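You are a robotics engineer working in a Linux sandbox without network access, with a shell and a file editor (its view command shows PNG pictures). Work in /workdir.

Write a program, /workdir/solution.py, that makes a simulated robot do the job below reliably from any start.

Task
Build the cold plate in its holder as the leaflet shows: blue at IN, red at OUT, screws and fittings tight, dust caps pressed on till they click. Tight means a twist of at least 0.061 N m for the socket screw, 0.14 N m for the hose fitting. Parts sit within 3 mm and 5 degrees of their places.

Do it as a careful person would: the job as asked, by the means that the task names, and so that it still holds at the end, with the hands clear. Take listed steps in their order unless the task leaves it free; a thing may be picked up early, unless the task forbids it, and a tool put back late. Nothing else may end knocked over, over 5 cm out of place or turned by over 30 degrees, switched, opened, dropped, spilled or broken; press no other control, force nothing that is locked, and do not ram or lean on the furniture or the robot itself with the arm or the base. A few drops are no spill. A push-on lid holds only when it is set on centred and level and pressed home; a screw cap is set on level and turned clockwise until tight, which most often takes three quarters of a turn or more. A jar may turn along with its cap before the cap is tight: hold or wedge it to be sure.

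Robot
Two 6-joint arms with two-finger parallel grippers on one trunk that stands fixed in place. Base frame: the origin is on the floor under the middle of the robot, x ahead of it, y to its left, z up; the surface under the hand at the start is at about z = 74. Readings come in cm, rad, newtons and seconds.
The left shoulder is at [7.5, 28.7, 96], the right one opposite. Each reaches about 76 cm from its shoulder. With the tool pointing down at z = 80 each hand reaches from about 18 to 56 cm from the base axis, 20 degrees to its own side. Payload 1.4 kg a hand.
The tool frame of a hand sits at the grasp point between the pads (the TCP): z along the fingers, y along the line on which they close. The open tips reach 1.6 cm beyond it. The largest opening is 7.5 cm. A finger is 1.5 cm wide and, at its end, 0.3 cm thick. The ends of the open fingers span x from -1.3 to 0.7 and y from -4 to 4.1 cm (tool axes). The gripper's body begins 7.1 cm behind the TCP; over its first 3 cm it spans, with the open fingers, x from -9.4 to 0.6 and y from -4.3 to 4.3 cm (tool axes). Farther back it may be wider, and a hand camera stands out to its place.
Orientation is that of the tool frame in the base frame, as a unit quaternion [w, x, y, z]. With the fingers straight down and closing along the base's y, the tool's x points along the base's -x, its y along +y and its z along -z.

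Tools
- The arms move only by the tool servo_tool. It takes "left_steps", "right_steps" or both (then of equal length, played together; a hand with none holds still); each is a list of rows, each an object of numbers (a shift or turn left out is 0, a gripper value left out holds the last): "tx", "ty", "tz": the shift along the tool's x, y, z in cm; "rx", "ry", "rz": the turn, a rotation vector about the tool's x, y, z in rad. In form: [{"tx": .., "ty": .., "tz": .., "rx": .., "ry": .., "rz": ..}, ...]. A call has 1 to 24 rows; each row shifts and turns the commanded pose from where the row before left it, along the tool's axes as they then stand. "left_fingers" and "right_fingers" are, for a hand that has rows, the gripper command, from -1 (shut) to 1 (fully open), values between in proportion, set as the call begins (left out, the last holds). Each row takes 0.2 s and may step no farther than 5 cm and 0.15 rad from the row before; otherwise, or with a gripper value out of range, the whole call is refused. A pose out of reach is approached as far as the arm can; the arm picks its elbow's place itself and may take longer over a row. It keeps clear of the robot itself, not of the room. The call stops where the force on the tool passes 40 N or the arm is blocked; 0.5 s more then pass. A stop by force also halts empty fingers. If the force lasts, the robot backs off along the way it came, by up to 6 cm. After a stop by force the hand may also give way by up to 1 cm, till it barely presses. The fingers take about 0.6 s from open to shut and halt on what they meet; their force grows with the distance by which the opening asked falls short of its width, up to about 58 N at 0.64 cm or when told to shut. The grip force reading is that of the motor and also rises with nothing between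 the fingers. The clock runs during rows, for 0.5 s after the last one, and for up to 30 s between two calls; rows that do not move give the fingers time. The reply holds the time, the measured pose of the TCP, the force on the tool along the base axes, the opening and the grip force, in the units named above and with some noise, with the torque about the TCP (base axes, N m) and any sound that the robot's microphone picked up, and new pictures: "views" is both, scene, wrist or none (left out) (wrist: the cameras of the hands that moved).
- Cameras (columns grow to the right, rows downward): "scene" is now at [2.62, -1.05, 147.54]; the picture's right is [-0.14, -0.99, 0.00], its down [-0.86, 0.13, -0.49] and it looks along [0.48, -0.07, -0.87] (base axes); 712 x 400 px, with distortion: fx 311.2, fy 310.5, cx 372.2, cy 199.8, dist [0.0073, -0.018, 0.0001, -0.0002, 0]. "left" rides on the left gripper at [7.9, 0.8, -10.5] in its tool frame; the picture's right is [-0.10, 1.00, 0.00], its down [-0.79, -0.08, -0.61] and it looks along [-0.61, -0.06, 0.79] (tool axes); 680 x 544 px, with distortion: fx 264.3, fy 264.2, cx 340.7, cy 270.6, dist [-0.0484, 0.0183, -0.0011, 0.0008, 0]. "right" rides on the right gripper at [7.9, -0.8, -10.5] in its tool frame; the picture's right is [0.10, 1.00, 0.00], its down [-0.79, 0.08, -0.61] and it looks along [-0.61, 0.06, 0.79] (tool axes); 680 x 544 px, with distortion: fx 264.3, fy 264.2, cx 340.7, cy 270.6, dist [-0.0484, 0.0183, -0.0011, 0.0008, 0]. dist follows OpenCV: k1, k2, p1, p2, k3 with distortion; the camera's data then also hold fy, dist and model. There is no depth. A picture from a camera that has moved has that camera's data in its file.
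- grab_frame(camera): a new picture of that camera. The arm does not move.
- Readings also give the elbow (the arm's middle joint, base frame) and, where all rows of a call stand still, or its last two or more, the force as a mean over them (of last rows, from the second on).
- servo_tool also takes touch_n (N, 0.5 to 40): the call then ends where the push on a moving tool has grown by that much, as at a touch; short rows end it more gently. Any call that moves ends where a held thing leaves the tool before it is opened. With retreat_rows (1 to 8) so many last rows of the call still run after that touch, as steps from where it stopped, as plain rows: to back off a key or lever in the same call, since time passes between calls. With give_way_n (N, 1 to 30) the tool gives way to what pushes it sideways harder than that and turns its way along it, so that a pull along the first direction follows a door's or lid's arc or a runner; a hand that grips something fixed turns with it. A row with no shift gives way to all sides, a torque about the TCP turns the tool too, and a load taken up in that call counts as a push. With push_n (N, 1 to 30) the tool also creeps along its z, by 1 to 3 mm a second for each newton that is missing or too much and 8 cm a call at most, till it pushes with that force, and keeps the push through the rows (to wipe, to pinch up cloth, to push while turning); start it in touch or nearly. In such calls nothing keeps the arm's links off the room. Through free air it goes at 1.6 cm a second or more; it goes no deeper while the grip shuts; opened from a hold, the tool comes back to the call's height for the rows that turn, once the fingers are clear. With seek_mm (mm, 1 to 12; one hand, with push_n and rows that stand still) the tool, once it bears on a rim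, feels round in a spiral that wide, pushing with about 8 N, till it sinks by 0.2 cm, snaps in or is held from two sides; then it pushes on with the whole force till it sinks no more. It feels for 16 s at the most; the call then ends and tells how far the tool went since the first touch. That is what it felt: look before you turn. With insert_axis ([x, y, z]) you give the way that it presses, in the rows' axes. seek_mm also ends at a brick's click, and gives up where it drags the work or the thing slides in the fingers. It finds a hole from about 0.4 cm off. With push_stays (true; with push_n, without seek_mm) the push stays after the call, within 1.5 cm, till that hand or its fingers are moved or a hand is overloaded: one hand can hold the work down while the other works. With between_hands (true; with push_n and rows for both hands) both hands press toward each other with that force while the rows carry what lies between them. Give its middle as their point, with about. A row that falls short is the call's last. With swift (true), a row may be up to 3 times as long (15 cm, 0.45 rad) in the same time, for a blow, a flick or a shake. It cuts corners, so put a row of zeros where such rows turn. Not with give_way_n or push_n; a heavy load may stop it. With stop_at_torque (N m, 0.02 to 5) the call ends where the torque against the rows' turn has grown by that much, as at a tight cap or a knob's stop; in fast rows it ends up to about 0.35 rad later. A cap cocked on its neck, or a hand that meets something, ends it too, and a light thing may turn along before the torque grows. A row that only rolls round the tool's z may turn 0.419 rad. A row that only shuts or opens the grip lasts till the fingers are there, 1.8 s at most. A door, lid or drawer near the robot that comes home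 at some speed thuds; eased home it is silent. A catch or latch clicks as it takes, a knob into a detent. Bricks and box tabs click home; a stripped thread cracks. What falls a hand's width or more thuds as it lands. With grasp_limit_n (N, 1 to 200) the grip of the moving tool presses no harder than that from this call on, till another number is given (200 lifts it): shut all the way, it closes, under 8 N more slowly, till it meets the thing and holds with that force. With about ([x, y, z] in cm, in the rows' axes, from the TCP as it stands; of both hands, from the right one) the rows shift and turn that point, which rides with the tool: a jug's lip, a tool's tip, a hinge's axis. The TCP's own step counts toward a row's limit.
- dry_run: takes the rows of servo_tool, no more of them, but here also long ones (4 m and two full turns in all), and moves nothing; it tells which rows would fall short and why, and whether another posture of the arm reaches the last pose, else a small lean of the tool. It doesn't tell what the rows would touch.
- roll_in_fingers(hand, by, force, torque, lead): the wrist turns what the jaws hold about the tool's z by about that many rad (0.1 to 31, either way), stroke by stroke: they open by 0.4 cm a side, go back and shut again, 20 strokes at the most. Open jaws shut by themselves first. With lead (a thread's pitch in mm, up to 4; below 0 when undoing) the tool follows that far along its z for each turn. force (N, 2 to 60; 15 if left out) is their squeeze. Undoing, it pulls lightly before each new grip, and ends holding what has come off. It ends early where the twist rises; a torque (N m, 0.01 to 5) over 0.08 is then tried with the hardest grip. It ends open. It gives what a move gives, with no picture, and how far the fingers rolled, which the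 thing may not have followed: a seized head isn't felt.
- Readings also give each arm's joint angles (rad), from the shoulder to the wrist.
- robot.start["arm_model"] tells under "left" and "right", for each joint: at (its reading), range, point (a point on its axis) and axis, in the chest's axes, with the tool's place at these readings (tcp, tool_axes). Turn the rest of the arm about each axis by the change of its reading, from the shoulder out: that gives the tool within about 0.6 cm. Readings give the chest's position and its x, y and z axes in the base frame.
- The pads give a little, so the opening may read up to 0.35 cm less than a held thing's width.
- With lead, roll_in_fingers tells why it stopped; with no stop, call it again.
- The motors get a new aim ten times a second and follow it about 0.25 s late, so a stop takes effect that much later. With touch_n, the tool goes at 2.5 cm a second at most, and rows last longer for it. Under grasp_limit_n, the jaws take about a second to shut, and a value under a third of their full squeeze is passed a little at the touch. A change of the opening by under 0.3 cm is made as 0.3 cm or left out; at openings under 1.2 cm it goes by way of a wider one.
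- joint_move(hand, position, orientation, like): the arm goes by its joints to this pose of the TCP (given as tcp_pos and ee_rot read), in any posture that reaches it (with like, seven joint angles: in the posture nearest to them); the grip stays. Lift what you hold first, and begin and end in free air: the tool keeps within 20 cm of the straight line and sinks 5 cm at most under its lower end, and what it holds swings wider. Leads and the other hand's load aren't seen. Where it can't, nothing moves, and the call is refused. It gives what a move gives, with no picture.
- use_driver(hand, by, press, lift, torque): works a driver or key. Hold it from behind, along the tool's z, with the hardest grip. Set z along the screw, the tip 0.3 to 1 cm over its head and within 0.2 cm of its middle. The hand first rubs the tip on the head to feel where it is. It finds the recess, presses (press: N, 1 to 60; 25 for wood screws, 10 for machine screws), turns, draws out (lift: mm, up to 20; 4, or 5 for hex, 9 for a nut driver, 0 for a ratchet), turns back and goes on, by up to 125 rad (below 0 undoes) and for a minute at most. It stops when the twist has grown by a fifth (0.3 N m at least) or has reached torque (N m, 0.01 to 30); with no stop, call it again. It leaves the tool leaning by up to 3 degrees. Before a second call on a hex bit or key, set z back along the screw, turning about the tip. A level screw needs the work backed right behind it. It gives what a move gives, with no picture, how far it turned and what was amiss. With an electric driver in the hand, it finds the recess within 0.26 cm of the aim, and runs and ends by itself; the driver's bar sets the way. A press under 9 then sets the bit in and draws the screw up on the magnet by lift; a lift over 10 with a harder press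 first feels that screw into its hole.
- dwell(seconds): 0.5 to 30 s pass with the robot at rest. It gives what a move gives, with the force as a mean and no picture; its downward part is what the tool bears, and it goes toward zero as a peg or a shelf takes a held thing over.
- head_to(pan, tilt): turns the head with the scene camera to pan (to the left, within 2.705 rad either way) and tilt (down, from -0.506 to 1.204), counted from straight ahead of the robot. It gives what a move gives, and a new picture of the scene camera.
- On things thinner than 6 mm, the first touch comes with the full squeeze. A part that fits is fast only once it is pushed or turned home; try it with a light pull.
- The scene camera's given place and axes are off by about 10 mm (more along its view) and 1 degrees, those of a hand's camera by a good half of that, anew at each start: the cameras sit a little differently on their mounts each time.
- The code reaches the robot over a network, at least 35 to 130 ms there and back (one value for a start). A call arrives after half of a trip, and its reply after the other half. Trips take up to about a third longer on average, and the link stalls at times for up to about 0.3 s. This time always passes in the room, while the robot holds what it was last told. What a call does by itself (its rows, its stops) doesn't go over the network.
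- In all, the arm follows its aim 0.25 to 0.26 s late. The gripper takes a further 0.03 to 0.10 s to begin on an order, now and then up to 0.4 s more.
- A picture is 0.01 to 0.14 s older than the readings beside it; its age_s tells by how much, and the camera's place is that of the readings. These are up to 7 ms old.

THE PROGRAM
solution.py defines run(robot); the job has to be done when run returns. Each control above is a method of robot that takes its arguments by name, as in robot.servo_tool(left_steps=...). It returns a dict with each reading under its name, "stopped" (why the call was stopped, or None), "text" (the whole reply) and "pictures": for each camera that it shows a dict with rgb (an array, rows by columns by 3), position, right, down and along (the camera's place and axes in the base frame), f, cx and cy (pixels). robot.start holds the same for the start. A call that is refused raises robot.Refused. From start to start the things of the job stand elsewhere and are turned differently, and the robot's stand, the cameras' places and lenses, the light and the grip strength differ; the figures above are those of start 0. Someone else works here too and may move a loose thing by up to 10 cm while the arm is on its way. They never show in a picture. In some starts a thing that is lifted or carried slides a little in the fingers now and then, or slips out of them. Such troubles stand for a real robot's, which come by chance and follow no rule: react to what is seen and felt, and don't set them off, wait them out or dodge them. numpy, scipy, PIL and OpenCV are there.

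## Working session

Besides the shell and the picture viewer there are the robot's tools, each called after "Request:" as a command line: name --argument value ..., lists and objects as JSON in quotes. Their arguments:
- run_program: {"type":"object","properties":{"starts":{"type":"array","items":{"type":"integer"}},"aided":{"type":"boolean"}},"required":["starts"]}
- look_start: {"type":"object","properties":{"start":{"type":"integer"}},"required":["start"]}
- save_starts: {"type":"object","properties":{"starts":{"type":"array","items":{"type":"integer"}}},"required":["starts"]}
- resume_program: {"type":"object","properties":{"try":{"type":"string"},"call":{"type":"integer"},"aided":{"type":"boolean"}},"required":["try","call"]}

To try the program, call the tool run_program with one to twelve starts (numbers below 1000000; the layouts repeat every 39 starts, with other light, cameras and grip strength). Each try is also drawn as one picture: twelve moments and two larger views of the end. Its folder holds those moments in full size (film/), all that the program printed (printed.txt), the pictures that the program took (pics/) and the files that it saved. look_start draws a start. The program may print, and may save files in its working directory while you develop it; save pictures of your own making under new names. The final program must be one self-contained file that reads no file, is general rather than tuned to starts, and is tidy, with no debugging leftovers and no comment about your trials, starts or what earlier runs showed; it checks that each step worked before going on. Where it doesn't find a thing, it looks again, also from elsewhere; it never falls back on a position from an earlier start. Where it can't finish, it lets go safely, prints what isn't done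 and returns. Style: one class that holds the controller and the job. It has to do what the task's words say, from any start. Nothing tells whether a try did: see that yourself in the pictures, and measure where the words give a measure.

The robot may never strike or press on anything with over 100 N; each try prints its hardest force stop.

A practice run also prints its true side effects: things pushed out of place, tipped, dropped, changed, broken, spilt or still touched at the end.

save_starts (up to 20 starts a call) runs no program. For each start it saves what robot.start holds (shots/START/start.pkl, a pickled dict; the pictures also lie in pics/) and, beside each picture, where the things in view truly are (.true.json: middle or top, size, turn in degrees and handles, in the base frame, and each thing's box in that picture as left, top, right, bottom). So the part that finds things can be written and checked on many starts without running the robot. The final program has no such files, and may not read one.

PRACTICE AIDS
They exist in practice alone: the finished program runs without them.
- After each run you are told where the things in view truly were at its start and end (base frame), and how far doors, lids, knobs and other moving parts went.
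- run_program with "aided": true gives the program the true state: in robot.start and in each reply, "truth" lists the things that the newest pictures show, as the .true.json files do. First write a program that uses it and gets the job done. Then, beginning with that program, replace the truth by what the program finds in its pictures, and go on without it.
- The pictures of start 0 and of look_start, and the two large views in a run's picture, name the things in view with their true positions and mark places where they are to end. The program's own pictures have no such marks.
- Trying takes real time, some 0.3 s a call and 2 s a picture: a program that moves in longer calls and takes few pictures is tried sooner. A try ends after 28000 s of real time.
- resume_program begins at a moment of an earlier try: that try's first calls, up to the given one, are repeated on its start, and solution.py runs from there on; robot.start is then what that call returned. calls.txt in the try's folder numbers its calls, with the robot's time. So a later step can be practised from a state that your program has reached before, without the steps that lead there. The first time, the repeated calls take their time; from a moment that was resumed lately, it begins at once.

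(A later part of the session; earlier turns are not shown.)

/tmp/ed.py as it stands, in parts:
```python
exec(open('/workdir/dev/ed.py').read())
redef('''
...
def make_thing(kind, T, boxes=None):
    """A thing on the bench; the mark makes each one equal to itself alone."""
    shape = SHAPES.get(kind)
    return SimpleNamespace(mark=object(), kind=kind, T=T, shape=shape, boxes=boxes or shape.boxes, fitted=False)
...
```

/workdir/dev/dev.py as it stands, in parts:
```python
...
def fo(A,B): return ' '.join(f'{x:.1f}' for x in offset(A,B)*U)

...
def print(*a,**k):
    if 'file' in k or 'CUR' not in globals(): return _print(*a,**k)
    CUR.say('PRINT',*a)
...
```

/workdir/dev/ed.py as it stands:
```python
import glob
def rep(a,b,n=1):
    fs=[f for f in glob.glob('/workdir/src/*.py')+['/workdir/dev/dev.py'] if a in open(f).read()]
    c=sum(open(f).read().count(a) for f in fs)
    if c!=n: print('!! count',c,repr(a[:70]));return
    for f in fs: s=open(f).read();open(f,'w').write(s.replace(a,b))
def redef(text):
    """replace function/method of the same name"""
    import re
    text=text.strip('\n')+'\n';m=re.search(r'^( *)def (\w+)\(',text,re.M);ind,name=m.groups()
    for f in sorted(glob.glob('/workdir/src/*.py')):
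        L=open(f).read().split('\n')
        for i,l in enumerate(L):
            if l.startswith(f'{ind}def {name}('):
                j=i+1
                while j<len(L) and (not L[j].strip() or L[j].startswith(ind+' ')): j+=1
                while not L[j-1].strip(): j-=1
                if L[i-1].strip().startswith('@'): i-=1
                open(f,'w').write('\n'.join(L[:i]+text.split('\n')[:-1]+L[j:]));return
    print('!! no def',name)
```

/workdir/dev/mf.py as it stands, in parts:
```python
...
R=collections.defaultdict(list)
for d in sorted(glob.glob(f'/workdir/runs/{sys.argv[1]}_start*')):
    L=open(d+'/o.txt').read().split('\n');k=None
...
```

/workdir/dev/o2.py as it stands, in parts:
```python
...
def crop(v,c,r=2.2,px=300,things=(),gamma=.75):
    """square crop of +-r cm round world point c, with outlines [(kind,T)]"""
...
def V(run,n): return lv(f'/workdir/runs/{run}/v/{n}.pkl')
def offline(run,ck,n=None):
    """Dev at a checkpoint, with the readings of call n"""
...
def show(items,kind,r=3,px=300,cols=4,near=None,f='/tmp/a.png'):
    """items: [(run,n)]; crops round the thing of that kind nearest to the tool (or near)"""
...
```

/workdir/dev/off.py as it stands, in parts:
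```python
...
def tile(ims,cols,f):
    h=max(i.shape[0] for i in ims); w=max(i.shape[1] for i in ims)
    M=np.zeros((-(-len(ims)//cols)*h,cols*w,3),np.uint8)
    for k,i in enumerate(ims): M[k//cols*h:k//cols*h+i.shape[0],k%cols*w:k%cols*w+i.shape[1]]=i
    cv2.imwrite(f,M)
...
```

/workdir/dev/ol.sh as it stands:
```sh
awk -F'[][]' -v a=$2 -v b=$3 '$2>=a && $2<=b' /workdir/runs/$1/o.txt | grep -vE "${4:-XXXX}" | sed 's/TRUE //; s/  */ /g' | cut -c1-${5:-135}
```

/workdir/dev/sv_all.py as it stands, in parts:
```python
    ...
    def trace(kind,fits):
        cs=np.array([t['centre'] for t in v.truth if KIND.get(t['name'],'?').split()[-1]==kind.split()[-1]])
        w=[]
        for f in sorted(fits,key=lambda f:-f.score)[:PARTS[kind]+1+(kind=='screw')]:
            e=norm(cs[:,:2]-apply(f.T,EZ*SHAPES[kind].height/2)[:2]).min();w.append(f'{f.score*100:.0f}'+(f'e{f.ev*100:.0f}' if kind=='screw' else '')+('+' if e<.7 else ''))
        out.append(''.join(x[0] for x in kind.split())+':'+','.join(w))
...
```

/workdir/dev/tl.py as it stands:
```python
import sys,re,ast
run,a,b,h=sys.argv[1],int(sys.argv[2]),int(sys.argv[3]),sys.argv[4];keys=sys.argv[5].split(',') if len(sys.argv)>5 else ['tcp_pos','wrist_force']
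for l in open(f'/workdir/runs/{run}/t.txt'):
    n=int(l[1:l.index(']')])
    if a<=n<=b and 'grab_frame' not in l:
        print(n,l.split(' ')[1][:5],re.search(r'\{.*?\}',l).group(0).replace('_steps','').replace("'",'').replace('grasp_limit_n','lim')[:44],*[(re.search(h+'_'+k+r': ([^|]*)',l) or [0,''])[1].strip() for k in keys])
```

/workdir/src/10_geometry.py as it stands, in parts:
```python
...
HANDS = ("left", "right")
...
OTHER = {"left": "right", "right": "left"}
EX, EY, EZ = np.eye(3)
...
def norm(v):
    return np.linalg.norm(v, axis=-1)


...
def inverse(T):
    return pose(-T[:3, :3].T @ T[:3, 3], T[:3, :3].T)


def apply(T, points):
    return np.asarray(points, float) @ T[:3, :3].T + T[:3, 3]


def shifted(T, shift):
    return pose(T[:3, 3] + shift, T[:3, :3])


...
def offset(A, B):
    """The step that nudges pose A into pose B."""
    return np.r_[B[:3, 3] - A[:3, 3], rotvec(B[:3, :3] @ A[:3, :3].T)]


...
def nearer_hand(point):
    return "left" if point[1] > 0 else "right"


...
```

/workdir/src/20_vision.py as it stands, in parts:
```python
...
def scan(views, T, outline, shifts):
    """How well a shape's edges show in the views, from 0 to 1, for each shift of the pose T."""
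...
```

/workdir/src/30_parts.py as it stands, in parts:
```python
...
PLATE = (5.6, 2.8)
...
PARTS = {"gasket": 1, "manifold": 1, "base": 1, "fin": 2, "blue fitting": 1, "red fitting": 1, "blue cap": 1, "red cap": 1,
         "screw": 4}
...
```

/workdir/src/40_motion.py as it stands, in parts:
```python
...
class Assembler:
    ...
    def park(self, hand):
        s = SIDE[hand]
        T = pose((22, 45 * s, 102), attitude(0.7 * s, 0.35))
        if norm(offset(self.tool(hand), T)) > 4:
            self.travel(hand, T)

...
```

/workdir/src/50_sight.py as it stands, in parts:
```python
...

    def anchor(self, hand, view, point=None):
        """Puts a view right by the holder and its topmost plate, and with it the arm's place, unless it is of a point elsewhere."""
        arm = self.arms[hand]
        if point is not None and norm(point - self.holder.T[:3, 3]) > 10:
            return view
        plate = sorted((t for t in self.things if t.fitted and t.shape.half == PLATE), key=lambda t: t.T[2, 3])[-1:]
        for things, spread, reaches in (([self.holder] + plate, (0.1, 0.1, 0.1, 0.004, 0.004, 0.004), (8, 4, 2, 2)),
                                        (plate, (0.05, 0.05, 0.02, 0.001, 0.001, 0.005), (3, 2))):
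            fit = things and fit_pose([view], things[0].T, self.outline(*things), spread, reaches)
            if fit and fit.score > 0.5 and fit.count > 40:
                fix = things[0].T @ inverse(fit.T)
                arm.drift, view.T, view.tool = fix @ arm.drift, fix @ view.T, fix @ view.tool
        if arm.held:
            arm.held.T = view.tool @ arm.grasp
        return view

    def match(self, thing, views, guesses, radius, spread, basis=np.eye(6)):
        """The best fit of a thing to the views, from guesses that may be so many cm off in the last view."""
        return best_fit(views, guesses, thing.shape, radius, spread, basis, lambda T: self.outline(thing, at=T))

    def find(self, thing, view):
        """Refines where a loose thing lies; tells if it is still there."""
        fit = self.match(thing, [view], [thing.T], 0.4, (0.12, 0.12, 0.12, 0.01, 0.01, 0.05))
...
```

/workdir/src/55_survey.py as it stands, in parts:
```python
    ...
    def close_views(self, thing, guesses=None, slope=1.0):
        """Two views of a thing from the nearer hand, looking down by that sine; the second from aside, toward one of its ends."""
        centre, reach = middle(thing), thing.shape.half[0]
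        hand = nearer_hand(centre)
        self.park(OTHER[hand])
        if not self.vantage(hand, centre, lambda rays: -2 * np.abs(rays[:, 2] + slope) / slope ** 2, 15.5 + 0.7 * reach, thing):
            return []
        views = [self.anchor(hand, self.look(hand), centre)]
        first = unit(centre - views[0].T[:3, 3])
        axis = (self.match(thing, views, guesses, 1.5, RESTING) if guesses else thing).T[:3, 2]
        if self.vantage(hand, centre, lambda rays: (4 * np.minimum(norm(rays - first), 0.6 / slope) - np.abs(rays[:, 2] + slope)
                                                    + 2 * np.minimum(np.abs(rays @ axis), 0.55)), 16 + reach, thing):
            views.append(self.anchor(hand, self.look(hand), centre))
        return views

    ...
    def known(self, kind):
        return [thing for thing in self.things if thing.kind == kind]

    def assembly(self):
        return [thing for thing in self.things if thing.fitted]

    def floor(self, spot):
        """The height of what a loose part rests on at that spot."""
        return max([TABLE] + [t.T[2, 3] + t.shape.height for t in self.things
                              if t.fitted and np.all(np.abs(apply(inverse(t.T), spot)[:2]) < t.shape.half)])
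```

```bash
cd /workdir && python dev/sm.py 043 700
```

```text
78/0 558c 1701s: sv111 B f f G M> M S-s405?????? sv426['screw'] S [492 screw does not line up with its seat] S CRASH558 TimeoutError
80/2 702c 1701s: sv119 B f [238 fin does not line up with its seat] f [359 fin does not go into its seat] f [455 fin does not line up with its seat] f [572 fin does not go into its seat] f CRASH702 TimeoutError
81/3 107c 476s:?? CRASH107 (len(shape.outline(apply(inverse(T), v.T[:3, 3]))) for v in views), 1) ~~~~~~~~~~~~~~~~^~~~~~~~~~~~~~~~~~~~~~~~~~~~~~~~~~~~~~~~~~~~~~~~~~~~~~~~~~~~~~~~~~~~~~~ ZeroDivisionError: float division by zero
86/8 574c 1703s:?? sv127 B f f G M S> S-s445?????? sv470['screw'] S [523 screw does not line up with its seat] S CRASH574 TimeoutError
88/10 667c 1708s:? sv114 F> B X150 [150 base has slipped out of fingers]? sv162 B f [322 fin does not go into its seat] f f G M> M S> S-s609????? sv629['screw'] S CRASH667 TimeoutError
89/11 604c 1703s:? sv115 F> B f f G M S-s465???? sv477['screw'] S [534 screw does not line up with its seat] S CRASH604 TimeoutError
103/25 729c 1704s:? sv109['blue cap'] B f [240 fin does not go into its seat] f [362 fin does not go into its seat] f [420 fin does not line up with its seat] f f G M> M S> S-s720? sv729['blue cap'] S CRASH729 TimeoutError
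106/28 899c 1678s: sv108 B f f G-s319? sv327['gasket'] sv344['gasket'] sv362['gasket'] sv378['gasket'] [378 gasket is not to be found] sv396['gasket'] sv414['gasket'] sv430['gasket'] [430 gasket is not to be found] sv448['gasket'] sv466['gasket'] sv482['gasket'] [482 gasket is not to be found] sv500['gasket'] sv518['gasket'] sv534['gasket'] [534 gasket is not to be found] sv552['gasket'] sv570['gasket'] sv586['gasket'] [586 gasket is not to be found] sv604['gasket'] sv622['gasket'] sv638['gasket'] [638 gasket is not to be found] sv656['gasket'] sv674['gasket'] sv690['gasket'] [690 gasket is not to be found] sv708['gasket'] sv726['gasket'] sv742['gasket'] [742 gasket is not to be found] sv760['gasket'] sv778['
107/29 666c 1702s:?? sv115['fin'] F> B f sv253 f [371 fin does not go into its seat] f [494 fin does not go into its seat] f G M> M S CRASH666 TimeoutError
115/37 664c 1705s:?? sv120 BNONE f> B> B f X217 [217 fin has slipped out of fingers] f f G M> X409 [409 manifold has slipped out of fingers]? sv423 M> M S> S-s549??????? sv574['screw'] S> S CRASH664 TimeoutError
```

```bash
cd /workdir; grep -h "SEATED" runs/043_start*/o.txt | grep -v "base\|manifold" | cut -c1-120 | sort -k3,3 -s; python - <<'E'
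import collections,glob
T=collections.Counter();N=collections.Counter();C=collections.Counter()
for f in glob.glob('/workdir/runs/043_start*/time.txt'):
    n0=t0=0
    for l in open(f):
        a=l.split();n,t=int(a[0]),int(a[1]);T[a[3]]+=t-t0;N[a[3]]+=n-n0;C[a[3]]+=1;n0,t0=n,t
for k,v in T.most_common(12):print(k,v,'s',N[k],'calls',C[k],'times')
E
```

```text
[486] SEATED fin True [0.8, 0.8, 0.36] TRUE d[-0.51  0.03 -0.25] y90.0 t0 z[75.3, 76.6]
[546] SEATED fin True [0.64, 0.5, 0.23] TRUE d[-0.46 -0.01 -0.25] y90.0 t0 z[75.3, 76.6]
[235] SEATED fin True [0.94, 0.9, 0.41] TRUE d[-0.35 -0.02 -0.25] y-90.0 t0 z[75.3, 76.6]
[287] SEATED fin True [0.92, 0.92, 0.35] TRUE d[-0.23 -0.04 -0.25] y-91.0 t0 z[75.3, 76.6]
[230] SEATED fin True [0.86, 0.86, 0.28] TRUE d[-0.55 -0.56 -0.25] y-90.0 t0 z[75.3, 76.6]
[569] SEATED fin True [0.92, 0.91, 0.27] TRUE d[-0.25  0.24 -0.25] y90.0 t0 z[75.3, 76.6]
[277] SEATED fin True [0.68, 0.67, 0.24] TRUE d[ 0.47  0.05 -0.25] y-90.0 t0 z[75.3, 76.6]
[337] SEATED fin True [0.84, 0.84, 0.32] TRUE d[-0.66  0.64 -0.25] y-90.0 t0 z[75.3, 76.6]
[207] SEATED fin True [0.9, 0.89, 0.41] TRUE d[ 0.51  0.28 -0.25] y-90.0 t0 z[75.3, 76.6]
[264] SEATED fin True [0.89, 0.55, 0.6] TRUE d[ 0.11  1.09 -0.25] y-90.0 t0 z[75.3, 76.6]
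[218] SEATED fin True [0.95, 0.95, 0.55] TRUE d[-0.23 -0.17 -0.25] y90.0 t0 z[75.3, 76.6]
[308] SEATED fin True [0.91, 0.91, 0.47] TRUE d[ 0.02 -0.21 -0.25] y-90.0 t0 z[75.3, 76.6]
[386] SEATED fin True [0.84, 0.84, 0.5] TRUE d[ 0.62 -0.46 -0.25] y-90.0 t0 z[75.3, 76.6]
[438] SEATED fin True [0.91, 0.9, 0.4] TRUE d[ 0.51 -0.32 -0.25] y-90.0 t0 z[75.3, 76.6]
[231] SEATED fin True [0.86, 0.85, 0.4] TRUE d[ 0.49 -0.4  -0.25] y90.0 t0 z[75.3, 76.6]
[355] SEATED fin True [0.49, 0.47, 0.33] TRUE d[-0.17  7.15  1.75] y-89.0 t7 z[75.3, 77.0]
[604] SEATED gasket True [0.85, 0.85, 0.19] TRUE d[-0.11  0.03  0.5 ] y-90.0 t0 z[75.6, 75.8]
[319] SEATED gasket False [0.18, 0.18, 0.13] TRUE d[20.57 -1.22  4.5 ] y-91.0 t25 z[74.8, 77.3]
[606] SEATED gasket True [0.87, 0.87, 0.87] TRUE d[0.04 0.12 0.5 ] y-90.0 t0 z[75.6, 75.8]
[397] SEATED gasket True [0.82, 0.82, 0.15] TRUE d[0.21 0.48 0.5 ] y-90.0 t0 z[75.6, 75.8]
[313] SEATED gasket True [0.81, 0.82, 0.81] TRUE d[ 0.36 -0.3   0.5 ] y-90.0 t0 z[75.6, 75.8]
[344] SEATED gasket True [0.82, 0.82, 0.15] TRUE d[ 0.8  -0.09  0.5 ] y-90.0 t0 z[75.6, 75.8]
[474] SEATED gasket True [0.9, 0.9, 0.19] TRUE d[0.23 0.41 0.5 ] y-90.0 t0 z[75.6, 75.8]
[401] SEATED gasket True [0.87, 0.87, 0.13] TRUE d[-0.02 -0.27  0.5 ] y-90.0 t0 z[75.6, 75.8]
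[720] SEATED screw False [] TRUE d[-0.   -0.59  0.5 ] y33.0 t0 z[75.5, 78.2]
[549] SEATED screw False [] TRUE d[0.63 0.04 0.5 ] y91.0 t0 z[75.5, 78.2]
[405] SEATED screw False [] TRUE d[ 0.04 -0.01  0.5 ] y-126.0 t0 z[75.5, 78.2]
[445] SEATED screw False [] TRUE d[ 1.01 -0.42  0.5 ] y87.0 t0 z[75.5, 78.2]
[609] SEATED screw False [] TRUE d[ 2.05 -3.75  3.5 ] y103.0 t3 z[75.8, 78.5]
[465] SEATED screw False [] TRUE d[-0.33  0.21  2.5 ] y162.0 t5 z[75.7, 78.5]
inspect 4391 s 1160 calls 199 times
settle 3440 s 1427 calls 387 times
witness 1219 s 233 calls 65 times
grasp 1047 s 738 calls 352 times
circle 1038 s 216 calls 216 times
survey 871 s 575 calls 52 times
calibrate 714 s 330 calls 20 times
find 703 s 294 calls 166 times
lower 659 s 463 calls 214 times
misfit 567 s 271 calls 118 times
take 418 s 246 calls 82 times
CRASH 191 s 35 calls 9 times
```

```bash
cd /workdir && cat > /tmp/e.py <<'E'
exec(open('/workdir/dev/ed.py').read())
rep('''        hand = nearer_hand(centre)
        self.park(OTHER[hand])
''','''        hand, centre[2] = nearer_hand(centre), max(centre[2], self.floor(centre))
        self.park(OTHER[hand])
''')
E
python /tmp/e.py; sed -n '/^def best_fit/,/^$/p' src/20_vision.py; bash dev/ol.sh 043_start80 205 360 "find|lower|inspect" 150
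```

```text
def best_fit(views, guesses, shape, radius, spread, basis=np.eye(6), outline_at=None):
    """The best fit of a shape to the views, from guesses that may be so many cm off along the level.

[206] grasp 0.75 2 -0.5 -0.0 0.8 0.1 -0.1 0.0 (40.89,7.01,75.86|y91.0 t0.2@-128) d[-4.21 0.06 2.1 ] y-89.0 t9 z[75.9, 77.6]
[210] settle True 4 calls 0.4 -0.3 0.0 0.1 0.1 -0.1
[212] grasp 0.71 2 -0.4 -0.0 0.5 0.0 -0.0 -0.0 (40.89,6.94,75.75|y91.1 t0.1@14) d[-5.2 -0.3 2.25] y-89.0 t9 z[75.8, 77.5]
[214] settle True 2 calls 0.3 -0.0 0.6 0.0 0.2 -0.1
[216] grasp 0.73 2 -0.5 0.0 0.6 -0.0 0.0 -0.1 (40.89,6.95,75.81|y91.1 t0.2@-3) d[-6.19 -0.31 2.62] y-89.0 t9 z[75.9, 77.5]
[217] settle True 1 calls -0.5 0.2 -0.2 0.1 0.2 0.0
[219] grasp 0.73 2 -0.6 0.0 0.9 0.1 -0.0 0.1 (40.85,7.07,75.72|y91.0 t0.3@-31) d[-6.82 -0.5 2.53] y-89.0 t9 z[75.8, 77.4]
[226] settle True 7 calls -0.3 -0.5 -1.0 0.1 0.1 -0.0
[228] grasp 0.72 2 -0.6 -0.0 0.9 0.1 0.1 0.0 (40.88,6.95,75.62|y91.0 t0.2@-12) d[-8.12 -0.37 2.52] y-89.0 t9 z[75.7, 77.4]
[238] settle False 10 calls 2.5 -0.9 1.6 -0.1 -0.4 0.3
[238] PRINT Mishap: the fin does not line up with its seat
[242] settle True 1 calls -0.3 1.1 -0.9 0.0 -0.3 0.2
[253] plan fin (43.64,-18.24,73.92|y5.4 t1.1@-134) right way10 lean10 m5.54 f0.0 
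[257] settle True 1 calls -0.8 -0.1 0.5 0.1 -0.0 -0.2
[260] settle True 2 calls 0.3 0.3 -0.8 -0.2 -0.1 -0.0
[264] take True w3.19
[267] witness True (37.57,15.23,87.93|y112.3 t131.4@-68)
[269] grasp 0.78 2 2.2 0.0 -2.7 -0.3 2.0 0.1 (40.11,6.56,76.49|y-88.8 t2.8@10) d[-0.61 0.33 0.83] y90.0 t2 z[76.5, 77.9]
[270] settle True 1 calls -0.2 -0.2 -0.4 -0.2 0.4 -0.1
[272] grasp 0.79 2 -0.1 0.0 0.1 -0.0 -0.0 0.1 (40.76,6.96,75.68|y-89.1 t0.5@19) d[0.07 0.47 0.9 ] y90.0 t1 z[75.7, 77.0]
[277] circle 0.1 2 z75.58 [1.4, 0.7, 2.4]
[278] circle 0.2 2 z75.63 [5.6, 4.2, 2.7]
[279] circle 0.3 3 z75.60 [4.1, 2.2, 3.2]
[280] circle 0.15 8 z75.49 [1.1, 1.4, 7.3]
[282] grasp 0.79 2 0.0 0.1 -0.0 -0.1 -0.0 0.1 (40.74,7.05,75.59|y-89.2 t0.2@4) d[-0.73 0.63 0.9 ] y90.0 t1 z[75.6, 76.9]
[282] misfit 0.09 0.29 -0.5 0.6 2.9 -0.0 0.2 -0.3 d[-0.73 0.63 0.9 ] y90.0 t1 z[75.6, 76.9]
[285] grasp 0.76 2 -0.2 -0.0 -0.4 0.2 -1.3 -0.1 (40.41,6.72,75.75|y-89.0 t1.0@133) d[-0.35 -0.19 0.3 ] y90.0 t1 z[75.7, 77.1]
[295] settle False 10 calls 1.3 0.2 -1.8 0.2 -0.2 -0.0
[297] grasp 0.83 2 0.2 -0.0 0.0 -0.2 0.9 -0.0 (40.92,6.99,75.61|y-88.8 t0.8@-30) d[-0.65 0.28 0.61] y90.0 t0 z[75.6, 76.9]
[307] settle True 10 calls -0.4 -0.0 -1.5 0.1 -0.1 0.0
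[309] grasp 0.79 2 0.0 0.0 -0.2 -0.1 1.0 0.2 (40.74,6.99,75.65|y-89.0 t0.9@-12) d[0.17 0.21 0.28] y90.0 t0 z[75.7, 77.0]
[313] circle 0.1 2 z75.71 [3.0, 2.4, 1.8]
[314] circle 0.2 2 z75.67 [-0.5, -1.2, 1.8]
[315] circle 0.3 3 z75.64 [-4.1, -3.4, 1.5]
[316] circle 0.15 8 z75.55 [-1.5, -1.4, 7.0]
[318] grasp 0.76 2 0.0 0.1 -0.0 -0.1 0.1 0.1 (40.79,7.09,75.66|y-89.2 t0.2@-14) d[-0.26 0.22 0.18] y90.0 t1 z[75.6, 77.0]
[318] misfit 0.12 0.36 0.1 1.1 3.6 0.0 0.2 -0.3 d[-0.26 0.22 0.18] y90.0 t1 z[75.6, 77.0]
[321] grasp 0.81 2 -0.1 0.0 0.1 -0.0 -0.1 -0.0 (40.60,6.85,75.68|y-88.7 t0.6@37) d[-0.38 0.53 -0.04] y90.0 t1 z[75.7, 77.0]
[330] settle True 9 calls 0.1 -0.3 -0.6 -0.0 0.0 -0.1
[332] grasp 0.8 2 -0.1 -0.0 0.1 0.0 -0.1 -0.0 (40.80,7.02,75.77|y-88.9 t0.0@163) d[-0.3 -0.04 0.07] y90.0 t1 z[75.8, 77.1]
[336] circle 0.1 2 z75.65 [2.7, 1.3, 2.5]
[337] circle 0.2 2 z75.70 [4.7, 4.4, 0.4]
[338] circle 0.3 3 z75.66 [-1.2, -1.2, -0.3]
[339] circle 0.15 8 z75.57 [5.5, 3.8, 7.3]
[341] grasp 0.8 2 0.1 -0.0 -0.1 -0.1 0.1 0.0 (40.75,7.00,75.65|y-89.0 t0.5@-2) d[-0.84 0.13 0.25] y90.0 t1 z[75.6, 77.0]
[341] misfit 0.04 0.36 -0.4 0.1 3.5 0.0 0.5 -0.1 d[-0.84 0.13 0.25] y90.0 t1 z[75.6, 77.0]
[344] grasp 0.82 2 -0.1 0.0 0.1 -0.0 -0.0 0.1 (40.73,6.94,75.65|y-89.1 t0.3@-6) d[-0.6 -0.27 0.23] y90.0 t1 z[75.6, 77.0]
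[347] settle True 3 calls -0.1 0.4 -1.8 -0.0 -0.1 -0.1
[349] grasp 0.78 2 0.1 0.0 -0.1 -0.1 0.0 0.0 (40.76,7.03,75.66|y-88.9 t0.0@-165) d[-0.9 -0.18 0.16] y90.0 t1 z[75.6, 77.0]
[353] circle 0.1 2 z75.69 [4.8, 3.2, 0.5]
[354] circle 0.2 2 z75.71 [6.4, 4.5, 0.3]
[355] circle 0.3 3 z75.65 [-2.7, -2.6, 1.3]
[356] circle 0.15 8 z75.55 [-4.7, -3.8, 6.3]
[358] grasp 0.78 2 -0.1 0.0 0.1 0.1 -0.1 -0.0 (40.86,7.07,75.64|y-89.0 t0.1@44) d[-0.91 0.44 0.33] y90.0 t1 z[75.6, 77.0]
[358] misfit 0.11 0.34 0.7 0.9 3.4 -0.0 0.1 -0.1 d[-0.91 0.44 0.33] y90.0 t1 z[75.6, 77.0]
[359] PRINT Mishap: the fin does not go into its seat
```

```bash
cd /workdir && cat > dev/fs.py <<'E'
import re,glob,sys
for f in sorted(glob.glob(f'runs/{sys.argv[1]}_start*/o.txt')):
    kind='';cz=[];out=[]
    for l in open(f):
        a=l.split()
        if len(a)<2: continue
        if a[1]=='plan':
            kind=a[2]
            if kind=='fin' and 'NONE' not in l: out.append('\n   '+re.search(r'(left|right) way\d+ lean-?\d+',l).group(0))
        if kind!='fin':continue
        if a[1]=='take': out.append(a[3])
        if a[1]=='circle': cz.append(str(round((float(a[4][1:])-75.3)*100)))
        if a[1]=='misfit':
            m=re.search(r' t(\d+) z\[([\d.]+), ([\d.]+)\]',l)
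            out.append(f"{a[0]}{'/'.join(cz)} a{a[2]} h{a[3]}"+(f" T{m.group(2)[3:]},{m.group(3)[1:]}t{m.group(1)}" if m else '')+' |');cz=[]
    print(f[14:-6],*out)
E
python dev/fs.py 043
```

```text
103 
   right way15 lean28 w3.19 [182]31/34/31/16 a0.07 h0.28 T6,6.9t1 | [203]35/34/32/18 a0.10 h0.28 T6,6.9t1 | [220]36/34/31/15 a0.06 h0.29 T6,6.9t1 | [239]38/39/36/19 a0.06 h0.30 T6,6.9t1 | 
   right way0 lean45 w2.58 [290]30/31/28/11 a0.03 h0.25 T5,6.9t1 | [308]30/33/28/8 a0.05 h0.25 T6,6.9t0 | [338]32/36/27/12 a0.05 h0.24 T6,6.9t1 | [361]32/32/31/10 a0.07 h0.26 T5,6.9t1 | 
   left way15 lean42 w3.16 
   left way5 lean39 w2.58 [465]24/22/23/2 a0.07 h0.21 T5,6.8t1 | [486] a0.04 h-0.00 T3,6.6t0 | 
   left way15 lean33 w3.14 [524]14/17/13/-5 a0.04 h0.07 T4,6.7t0 | [546] a0.04 h-0.02 T3,6.6t0 |
106 
   left way15 lean28 w3.17 [192]32/33/28/10 a0.15 h0.30 T5,6.9t1 | [213]38/22/12/-12 a0.05 h0.05 T3,6.6t0 | [235] a0.02 h0.02 T3,6.6t0 | 
   left way15 lean22 w3.17 [266]20/19/14/-10 a0.04 h0.03 T3,6.6t1 | [287] a0.05 h-0.00 T3,6.6t0 |
107 
   left way0 lean22 w2.57 [208]23/21/18/5 a0.04 h0.22 T6,6.9t1 | [230] a0.03 h-0.00 T3,6.6t0 | 
   right way0 lean19 w2.57 [370]35/39/35/28/33/37/37/29/38/41/38/33/35/35/33/27 a0.11 h0.35 T6,6.9t0 | 
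   left way10 lean28 w3.17 [421]28/29/23/18 a0.04 h0.31 T6,6.9t0 | [444]38/36/37/23 a0.03 h0.33 T6,6.9t1 | [476]33/34/30/24 a0.17 h0.39 T6,7.0t1 | [493]39/40/41/23 a0.04 h0.43 T6,6.9t1 | 
   right way0 lean48 w2.55 [547]17/19/15/3 a0.05 h0.17 T4,6.8t0 | [569] a0.01 h0.03 T3,6.6t0 |
115 
   left way0 lean5 w2.58 
   left way0 lean48 
   right way0 lean48 w2.56 [256]40/24/14/-7 a0.04 h0.03 T3,6.6t1 | [277] a0.03 h-0.00 T3,6.6t0 | 
   left way0 lean42 w2.58 [315]18/18/17/-8 a0.04 h0.15 T3,6.7t1 | [337] a0.06 h-0.00 T3,6.6t0 |
78 
   right way0 lean22 w2.57 [186]17/20/13/-6 a0.03 h0.02 T3,6.6t0 | [207] a0.03 h-0.00 T3,6.6t0 | 
   left way0 lean39 w2.55 [243]25/20/19/7 a0.05 h0.19 T4,6.8t0 | [264] a0.06 h0.02 T3,6.6t0 |
80 
   left way15 lean48 w3.19 
   right way10 lean10 w3.19 [282]42/44/41/33/28/33/30/19 a0.09 h0.29 T6,6.9t1 | [318]41/37/34/25 a0.12 h0.36 T6,7.0t1 | [341]35/40/36/27 a0.04 h0.36 T6,7.0t1 | [358]39/41/35/25 a0.11 h0.34 T6,7.0t1 | 
   left way15 lean50 w3.13 [409]5/1/-5/-26 a0.16 h-0.02 T3,6.6t0 | 
   right way10 lean10 w3.19 [502]34/29/30/20 a0.08 h0.31 T6,6.9t1 | [524]28/31/33/23 a0.18 h0.32 T6,6.9t1 | [543]33/33/30/22 a0.07 h0.32 T6,6.9t1 | [571]33/32/30/26 a0.10 h0.33 T6,6.9t1 | 
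   left way15 lean48 w3.19 [639]24/23/25/15 a0.47 h0.61 T5,6.9t2 | [660]15/18/15/8 a0.17 h0.18 T4,7.2t9 | [696]26/31/30/6 a0.30 h0.43 T6,7.0t2 |
81
86 
   left way15 lean25 w3.17 [196]24/22/19/-24 a0.05 h-0.00 T3,6.6t0 | [218] a0.01 h0.00 T3,6.6t0 | 
   left way5 lean36 w2.58 [264]49/33/23/3 a0.12 h0.31 T3,6.9t6 | [287]37/42/21/0 a0.05 h0.19 T4,6.7t0 | [308] a0.03 h0.01 T3,6.6t0 |
88 
   right way15 lean36 w3.18 [243]35/35/33/16 a0.22 h0.30 T6,6.9t0 | [269]38/35/36/18 a0.06 h0.35 T6,6.9t0 | [293]35/42/35/21 a0.07 h0.34 T6,6.9t0 | [321]37/39/37/18 a0.10 h0.34 T6,6.9t1 | 
   left way15 lean36 w3.18 [366]17/17/14/-1 a0.05 h0.19 T5,6.8t1 | [386] a0.04 h-0.00 T3,6.6t0 | 
   left way15 lean42 w3.16 [417]16/16/10/-2 a0.03 h0.10 T4,6.7t1 | [438] a0.05 h-0.01 T3,6.6t0 |
89 
   right way15 lean36 w3.18 [207]20/21/19/-1 a0.04 h0.21 T5,6.8t0 | [231] a0.05 h-0.02 T3,6.6t0 | 
   left way0 lean45 w2.58 [284]32/31/34/20 a0.23 h0.33 T5,6.9t1 | [311]36/39/37/24 a0.02 h0.27 T3,6.9t6 | [335]32/23/23/4 a0.09 h0.22 T5,6.9t3 | [355] a0.06 h0.14 T3,7.0t7 |
```

```bash
cd /workdir; bash dev/ol.sh 043_start106 288 319 "find" 150; python dev/tl.py 043_start106 308 316 left; bash dev/ol.sh 043_start80 195 204 "find" 150
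```

```text
[291] settle True 1 calls -1.7 -0.1 -1.6 0.1 0.1 0.2
[293] settle True 1 calls 0.6 -0.0 -0.2 0.1 -0.0 0.1
[294] lower -0.08 1 calls
[297] take True w5.54
[300] witness True (43.74,-5.29,85.89|y165.1 t140.2@-15)
[302] grasp 0.53 2 -0.5 0.2 0.7 1.0 -0.3 -0.4 (52.57,4.66,77.63|y89.0 t1.5@5) d[ 2.69 -0.77 3.73] y-90.0 t1 z[77.9, 78.3]
[304] settle True 2 calls -0.1 0.1 -0.9 0.0 0.3 0.1
[306] grasp 0.54 2 -0.1 0.1 0.3 0.3 -0.0 -0.1 (52.68,4.58,76.60|y89.3 t0.6@-1) d[ 2.62 -1.06 2.99] y-90.0 t1 z[76.8, 77.2]
[309] lower 0.27 3 calls
[311] grasp 0.53 2 -0.1 0.0 0.1 0.0 0.6 -0.0 (52.84,4.49,76.27|y89.3 t0.5@-70) d[ 2.01 -0.14 3.34] y-90.0 t1 z[76.6, 76.9]
[311] misfit 0.19 0.77 1.5 -1.1 7.2 0.5 0.2 0.0 d[ 2.01 -0.14 3.34] y-90.0 t1 z[76.6, 76.9]
[319] SEATED gasket False [0.18, 0.18, 0.13] d[20.57 -1.22 4.5 ] y-91.0 t25 z[74.8, 77.3]
308 servo {left: 3} [53.84, 2.39, 78.44] [0.8, 0.9, 2.5]
309 servo {left: 2} [53.93, 2.38, 78.47] [0.4, 0.2, 2.3]
312 servo {left: 1} [53.98, 2.65, 78.58] [2.6, -0.7, -1.4]
313 servo {left: 2, left_fingers: 0.6373333333333333,  [53.98, 2.56, 78.59] [1.1, -1.3, 0.3]
314 servo {left: 5} [54.05, 2.7, 81.88] [-1.4, 0.2, -1.3]
315 servo {right: 17} [54.1, 2.7, 81.99] [-0.7, 0.1, -0.9]
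316 servo {left: 8, left_fingers: 1.0} [47.39, -5.16, 83.69] [-1.0, 1.1, 1.3]
[195] circle 0.3 3 z75.71 [0.2, 1.8, 1.3]
[196] circle 0.15 8 z75.63 [2.5, -1.7, 2.4]
[199] grasp 0.81 2 3.0 -0.0 2.7 0.3 1.5 -0.2 (40.85,7.23,75.74|y91.0 t1.7@-14) d[-3.09 -0.15 2.31] y-89.0 t8 z[75.8, 77.5]
[204] settle True 5 calls 0.0 0.1 0.6 0.2 -0.0 -0.0
```

```bash
cd /workdir && cat > /tmp/w.py <<'E'
exec(open('/workdir/dev/o2.py').read())
r='043_start106'
show([(r,292),(r,301),(r,302),(r,305),(r,306),(r,319)],'gasket',6.5,420,3)
E
python /tmp/w.py; grep -n "find" runs/043_start106/o.txt | sed -n 7,8p
```

```text
101:[289] find True 0.91 (40.38,23.15,75.63|y89.1 t1.1@-62)
103:[292] find True 0.82 (40.38,23.14,75.59|y89.1 t1.3@-53)
```

View /tmp/a.png

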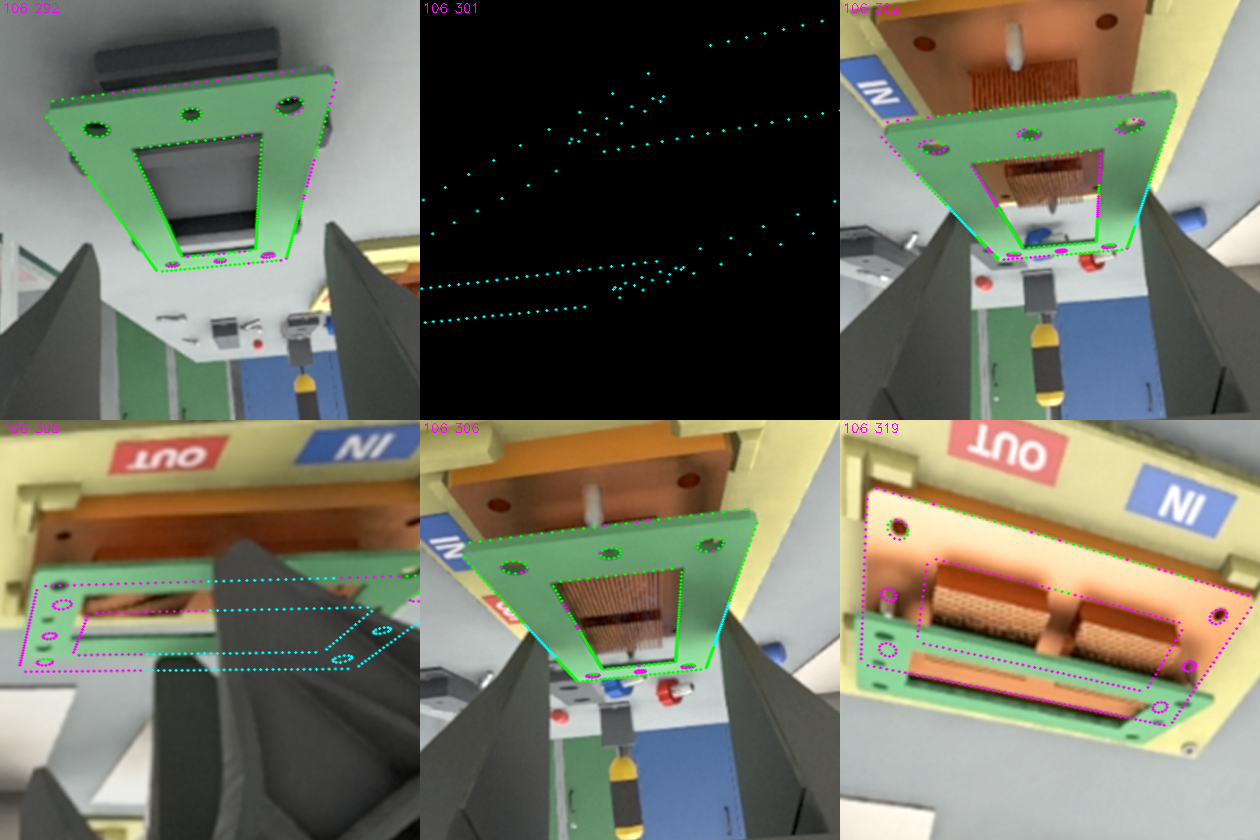

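```bash
cd /workdir && cat > /tmp/w.py <<'E'
exec(open('/workdir/dev/o2.py').read())
r='043_start106'
s=offline(r,287);ims=[]
s.things=[t for t in s.things if t.kind!='gasket']
_fp=fit_pose
def fit_pose(*a,**k):
    f=_fp(*a,**k);print('  fit',round(f.score,2),f.count,fo(a[1],f.T));return f
for n in (302,305,306):
    v=V(r,n);print(n,v.hand)
    s.anchor(v.hand,v)
    b=s.known('base')[0]
    ims.append(crop(v,apply(b.T,EZ),9,420,[('holder',s.holder.T),('base',b.T)]))
tile(ims,3,'/tmp/a.png')
for h in HANDS:print(h,len(s.arms[h].sightings))
E
python /tmp/w.py; grep -h "calibrate" runs/043_start*/o.txt | tr '\n' ' '
```

```text
302 left
  fit 0.18 491 -0.8 0.4 0.4 0.0 0.0 0.1
  fit 0.16 197 -0.2 0.0 0.0 -0.0 0.0 -0.0
305 right
  fit 0.79 474 -0.4 1.4 -0.1 -0.0 -0.0 0.0
  fit 0.68 152 -0.4 0.1 -0.1 -0.0 -0.0 0.0
306 left
  fit 0.24 475 -0.6 0.3 0.2 0.1 0.0 0.1
  fit 0.08 197 0.0 0.0 0.0 0.0 -0.0 -0.0
left 9
right 9
[19] calibrate left 9 [36] calibrate right 9 [19] calibrate left 9 [36] calibrate right 9 [19] calibrate left 9 [36] calibrate right 9 [19] calibrate left 9 [36] calibrate right 9 [19] calibrate left 9 [36] calibrate right 9 [19] calibrate left 9 [36] calibrate right 9 [19] calibrate left 9 [36] calibrate right 9 [19] calibrate left 9 [36] calibrate right 9 [19] calibrate left 9 [36] calibrate right 9 [19] calibrate left 9 [36] calibrate right 9 
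```

View /tmp/a.png

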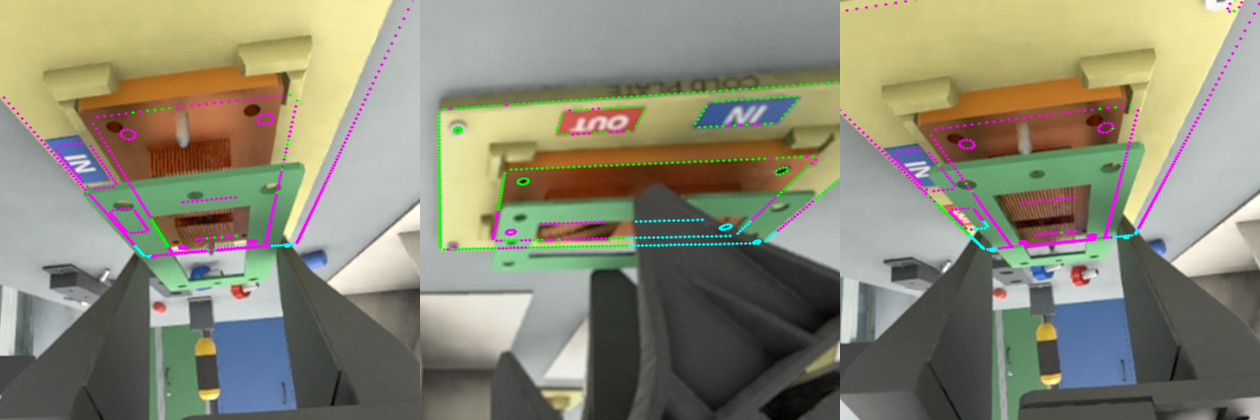

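```bash
cd /workdir; sed -n '/^def fit_pose/,$p' src/20_vision.py | sed '/^def line_edge/,$d'
```

```text
def fit_pose(views, T, outline, spread, reaches=(6, 3, 2), basis=np.eye(6)):
    """Refines pose T of a shape against the views.

    outline(eye) gives the shape's edges as seen from a point in its own frame. The pose may change
    along the columns of basis, by about spread each.
    """
    start, belief = T, np.diag(1 / np.square(spread))
    reduce = np.linalg.pinv(basis)
    for reach in reaches:
        found = [measure_edges(v, T, outline(apply(inverse(T), v.T[:3, 3])), reach) for v in views]
        rows, shift, contrast = (np.concatenate([f[k] for f in found]) for k in range(3))
        rows, trust = rows @ basis, np.clip(contrast / 0.1 - 0.15, 0, 1)
        moved, step = reduce @ offset(start, T), np.zeros(basis.shape[1])
        for scale in np.geomspace(reach, max(0.5, reach / 6), 5):
            weight = trust / (1 + ((shift - rows @ step) / scale) ** 2) ** 2 / max(3 * scale, 2) ** 2
            info = rows.T @ (rows * weight[:, None])
            step = np.linalg.solve(info + belief, rows.T @ (weight * shift) - belief @ moved)
        T = nudged(T, basis @ step)
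    match = trust * np.exp(-0.5 * ((shift - rows @ step) / 0.8) ** 2)
    return SimpleNamespace(T=T, info=info, count=len(match), score=float(match.sum() / max(len(match), 25)))


def sweep(view, guesses, outline, radius):
    """Slides the outline of each guessed pose over the picture, by up to radius cm.

    Gives pairs of a guess and the pose it slid to, the best match first.
    """
    eye, matches = view.T[:3, 3], []
    for T in guesses:
        depth = (T[:3, 3] - eye) @ view.T[:3, 2]
        edges = outline(apply(inverse(T), eye))
        edges = edges[::len(edges) // 120 + 1]
        _, pixels, _, normal, _ = edges_in_picture(view, T, edges)
        seen = sample(view.hidden, pixels, 255) == 0
        if depth < 3 or seen.sum() < 6:
            continue
        reach = min(int(radius * view.f[0] / depth) + 1, BORDER)
        total = np.zeros((2 * reach + 1, 2 * reach + 1), np.float32)
        for (u, v), n, tint in zip(np.rint(pixels[seen]).astype(int) + BORDER, normal[seen].tolist(), edges[seen, 9:]):
            window = np.s_[v - reach:v + reach + 1, u - reach:u + reach + 1]
            change = view.slopes[0][window] * -n[0] - view.slopes[1][window] * n[1]
            contrast = np.maximum(change @ tint.astype(np.float32), 0) if tint.any() else norm(change)
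            total += contrast / (contrast + 0.15)
        _, best, _, (u, v) = cv2.minMaxLoc(total)
        shift = view.T[:3, :2] @ ((u - reach, v - reach) / view.f) * depth
        matches.append((best / (seen.sum() + 8), T, shifted(T, shift)))
    return [match[1:] for match in sorted(matches, key=lambda match: -match[0])]


def scan(views, T, outline, shifts):
    """How well a shape's edges show in the views, from 0 to 1, for each shift of the pose T."""
    total, count = 0, 20
    for view in views:
        edges = outline(apply(inverse(T), view.T[:3, 3]))
        edges = edges[::len(edges) // 120 + 1]
        points, _, _, normal, _ = edges_in_picture(view, T, edges)
        pixels = project(view, points + shifts[:, None])
        change = -sum(sample(slope, pixels + BORDER) * n[:, None] for slope, n in zip(view.slopes, normal.T))
        contrast = np.where(edges[:, 9:].any(1), np.maximum(np.sum(change * edges[:, 9:], 2), 0), norm(change))
        seen = sample(view.hidden, pixels, 255) == 0
        total, count = total + np.sum(seen * contrast / (contrast + 0.15), 1), count + seen.sum(1)
    return total / count


def on_level(eye, point, height):
    """Where the line from the eye through the point is at that height."""
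    return eye + (point - eye) * ((height - eye[2]) / (point[..., 2:] - eye[2]))


def best_fit(views, guesses, shape, radius, spread, basis=np.eye(6), outline_at=None):
    """The best fit of a shape to the views, from guesses that may be so many cm off along the level.

    outline_at(T) gives the shape's outline less what is hidden at that pose.
    """
    fits = [SimpleNamespace(T=guesses[0], score=0.0, count=0, sign=0.0)]
    for view in views:
        for guess, T in sweep(view, guesses, shape.outline, radius)[:6]:
            centre, level = (apply(S, EZ * shape.height / 2) for S in (T, guess))
            if unit(centre - view.T[:3, 3])[2] < -0.5:
                T = shifted(T, on_level(view.T[:3, 3], centre, level[2]) - centre)
            outline = outline_at(T) if outline_at else shape.outline
            fit = fit_pose(views, T, outline, spread, (6, 3, 2, 2), basis)
            if len(views) > 1:
                singles = [fit_pose([v], fit.T, outline, (0.07,) * 3, (3, 2), np.eye(6)[:, :3]) for v in views]
                fit.score = sum(one.score * one.count for one in singles) / max(sum(one.count for one in singles), 1)
            fit.score *= min(2.5 * fit.count / sum(len(shape.outline(apply(inverse(T), v.T[:3, 3]))) for v in views), 1)
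            fit.sign = np.mean([shape.telltale(v, fit.T) for v in views]) if shape.telltale else 0.0
            fits.append(fit)
    return max(fits, key=lambda fit: fit.score + 0.2 * fit.sign)


def turned_outline(profile, eye, spacing=0.1):
    """Visible edges of a body of revolution about z; a profile row is z0, r0, z1, r1, colour direction."""
    bearing, distance = yaw_of(eye), max(math.hypot(eye[0], eye[1]), 1e-6)
    edges = []
    for k, (z0, r0, z1, r1, tint) in enumerate(profile):
        grazing = (r0 + (r1 - r0) * (eye[2] - z0) / (z1 - z0)) / distance
        for sign in (1, -1) if abs(grazing) < 0.95 else ():
            out = rot(EZ * (bearing + sign * math.acos(grazing)))[:, 0]
            edges.append(line_edge(r0 * out + z0 * EZ, r1 * out + z1 * EZ, out, tint, spacing, 0.04))
        for z, r, end in ((z0, r0, -1), (z1, r1, 1)):
            if 0 <= k + end < len(profile) and profile[k + end][2 - end] > r - 0.1:
                continue
            rim = ring_edge(z * EZ, r, tint, 24)
            wall_shows = rim[:, 6:8] @ eye[:2] / distance > grazing
            edges.append(rim[wall_shows != (end * (eye[2] - z) > 0)])
    edges = np.vstack(edges)
    path = edges[:, None, :3] + unit(eye - edges[:, None, :3]) * np.arange(0.1, 3, 0.1)[:, None]
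    heights = np.ravel([(row[0] + 0.01, row[2] - 0.01) for row in profile])
    radii = np.interp(path[..., 2], heights, np.ravel([(row[1], row[3]) for row in profile]), 0, 0)
    return edges[np.all(norm(path[..., :2]) > radii - 0.02, 1)]
```

```bash
cd /workdir && cat > /tmp/e.py <<'E'
exec(open('/workdir/dev/ed.py').read())
rep('''            fit.score *= min(2.5 * fit.count / sum(len(shape.outline(apply(inverse(T), v.T[:3, 3]))) for v in views), 1)
''','''            unhidden = sum(len(shape.outline(apply(inverse(T), v.T[:3, 3]))) for v in views)
            fit.score *= min(2.5 * fit.count / max(unhidden, 25), 1)
''')
redef('''    def anchor(self, hand, view, point=None):
        """Puts a view right by the holder and its topmost plate, and with it the arm's place, unless it is of a point elsewhere."""
        arm, T = self.arms[hand], self.holder.T
        if point is not None and norm(point - T[:3, 3]) > 10:
            return view
        plate = sorted((t for t in self.assembly() if t.shape.half == PLATE), key=lambda t: t.T[2, 3])[-1:]
        outline, spread = self.outline(self.holder, *plate), (0.1, 0.1, 0.1, 0.004, 0.004, 0.004)
        fit = fit_pose([view], T, outline, spread, (8, 4, 2, 2))
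        if fit.score < 0.7:
            shifts = np.array(list(itertools.product(np.arange(-0.9, 0.91, 0.1), repeat=3)))
            guess = shifted(T, shifts[scan([view], T, outline, shifts).argmax()])
            fit = max(fit, fit_pose([view], guess, outline, np.multiply(spread, 2), (12, 8, 4, 2, 2)), key=lambda fit: fit.score)
        for thing in [self.holder] + plate:
            if thing in plate:
                fit = fit_pose([view], thing.T, self.outline(thing), (0.05, 0.05, 0.02, 0.001, 0.001, 0.005), (3, 2))
            if fit.score > 0.45 and fit.count > 40:
                fix = thing.T @ inverse(fit.T)
                arm.drift, view.T, view.tool = fix @ arm.drift, fix @ view.T, fix @ view.tool
        if arm.held:
            arm.held.T = view.tool @ arm.grasp
        return view
''')
E
python /tmp/e.py; cat > dev/an.py <<'E'
exec(open('/workdir/dev/o2.py').read())
import re
_fp=fit_pose;L=[]
def fit_pose(*a,**k):
    f=_fp(*a,**k);L.append(f);return f
for d in sorted(glob.glob(f'/workdir/runs/{sys.argv[1]}')):
    r=os.path.basename(d);cks=sorted(int(os.path.basename(f)[3:-4]) for f in glob.glob(d+'/ck_*'));out=[]
    W=[int(l[1:l.index(']')]) for l in open(d+'/o.txt') if 'witness True' in l]
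    for w in W:
      for n in (w+1,w+2):
        try:v=V(r,n)
        except Exception: continue
        s=offline(r,max(c for c in cks if c<n));F=[t for t in s.things if t.fitted or not t.shape or t.kind=='leaflet']
        v2=V(r,w+2) if os.path.exists(d+f'/v/{w+2}.pkl') else v
        s.things=F+[make_thing(k,T) for k,T in v2.things if k in PARTS and all(norm(T[:3,3]-t.T[:3,3])>.01 for t in F)]
        L.clear();T0=v.T.copy();s.anchor(v.hand,v);fix=v.T@inverse(T0)
        out.append('/'.join(f'{f.score*100:.0f}' for f in L)+f":{norm(offset(s.holder.T,fix@s.holder.T)[:3])*10:.0f}")
    print(r[9:],*out)
E
time python dev/an.py '043_start*'
```

```text
103 90:3 91:2 90/87:2 90/87:1 91/89:2 88/90:1 86/85:1 82/91:1 77/71:2 74/78:1 82/82:1 86/87:1 86/80:1 81/88:2 79/64:2 75/58:1 92/97:2 59/60/43:1
106 89:2 85:2 91/89:1 92/92:1 84/80:1 86/90:2 84/78:2 24/79/74:5
107 88:1 93:1 86/82:2 88/85:0 88/86:2 88/88:1 88/85:0 88/86:1 87/80:3 84/86:1 86/79:1 85/72:1 77/62:1 84/69:1
115 91:0 95:1 89/86:1 89/92:1 89/81:0 90/89:0 84/75:1 72/73:1 78/58:0 75/52:0 85/90:1 82/84:0 83/86:1 80/82:1
78 94:2 95:1 91/90:1 94/92:0 89/86:2 90/91:1 80/73:1 78/69:1 84/71:2 81/57:1 95/98:1 92/90:3 86/90:1 85/85:1 91/93:1 66/68/55:2
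80 90:1 95:1 91/89:1 88/88:0 90/85:0 92/90:1 91/88:1 89/91:0 86/81:1 86/89:2 89/89:1 86/92:0
81
86 92:2 94:1 90/88:2 93/92:0 88/86:2 87/89:1 88/84:3 89/75:1 80/65:3 86/79:2 91/91:1 65/70/70:1 85/87:1 65/65/75:1 79/84:2 68/69/79:1
88 94:1 93:1 89/87:1 93/93:1 91/90:2 95/94:0 83/71:2 87/81:0 91/82:1 91/92:1 79/62:2 84/64:0 93/93:2 81/83:1 77/77:1 81/85:1
89 93:1 93:1 90/86:1 93/92:1 92/86:2 89/92:1 92/90:1 85/86:1 82/63:1 67/68/51:1 69/71/66:2 46/69/80:3 62/69/62:1 38/63/74:3 58/66/61:2 40/66/77:3
real	0m11.494s
user	0m11.242s
sys	0m0.421s
```

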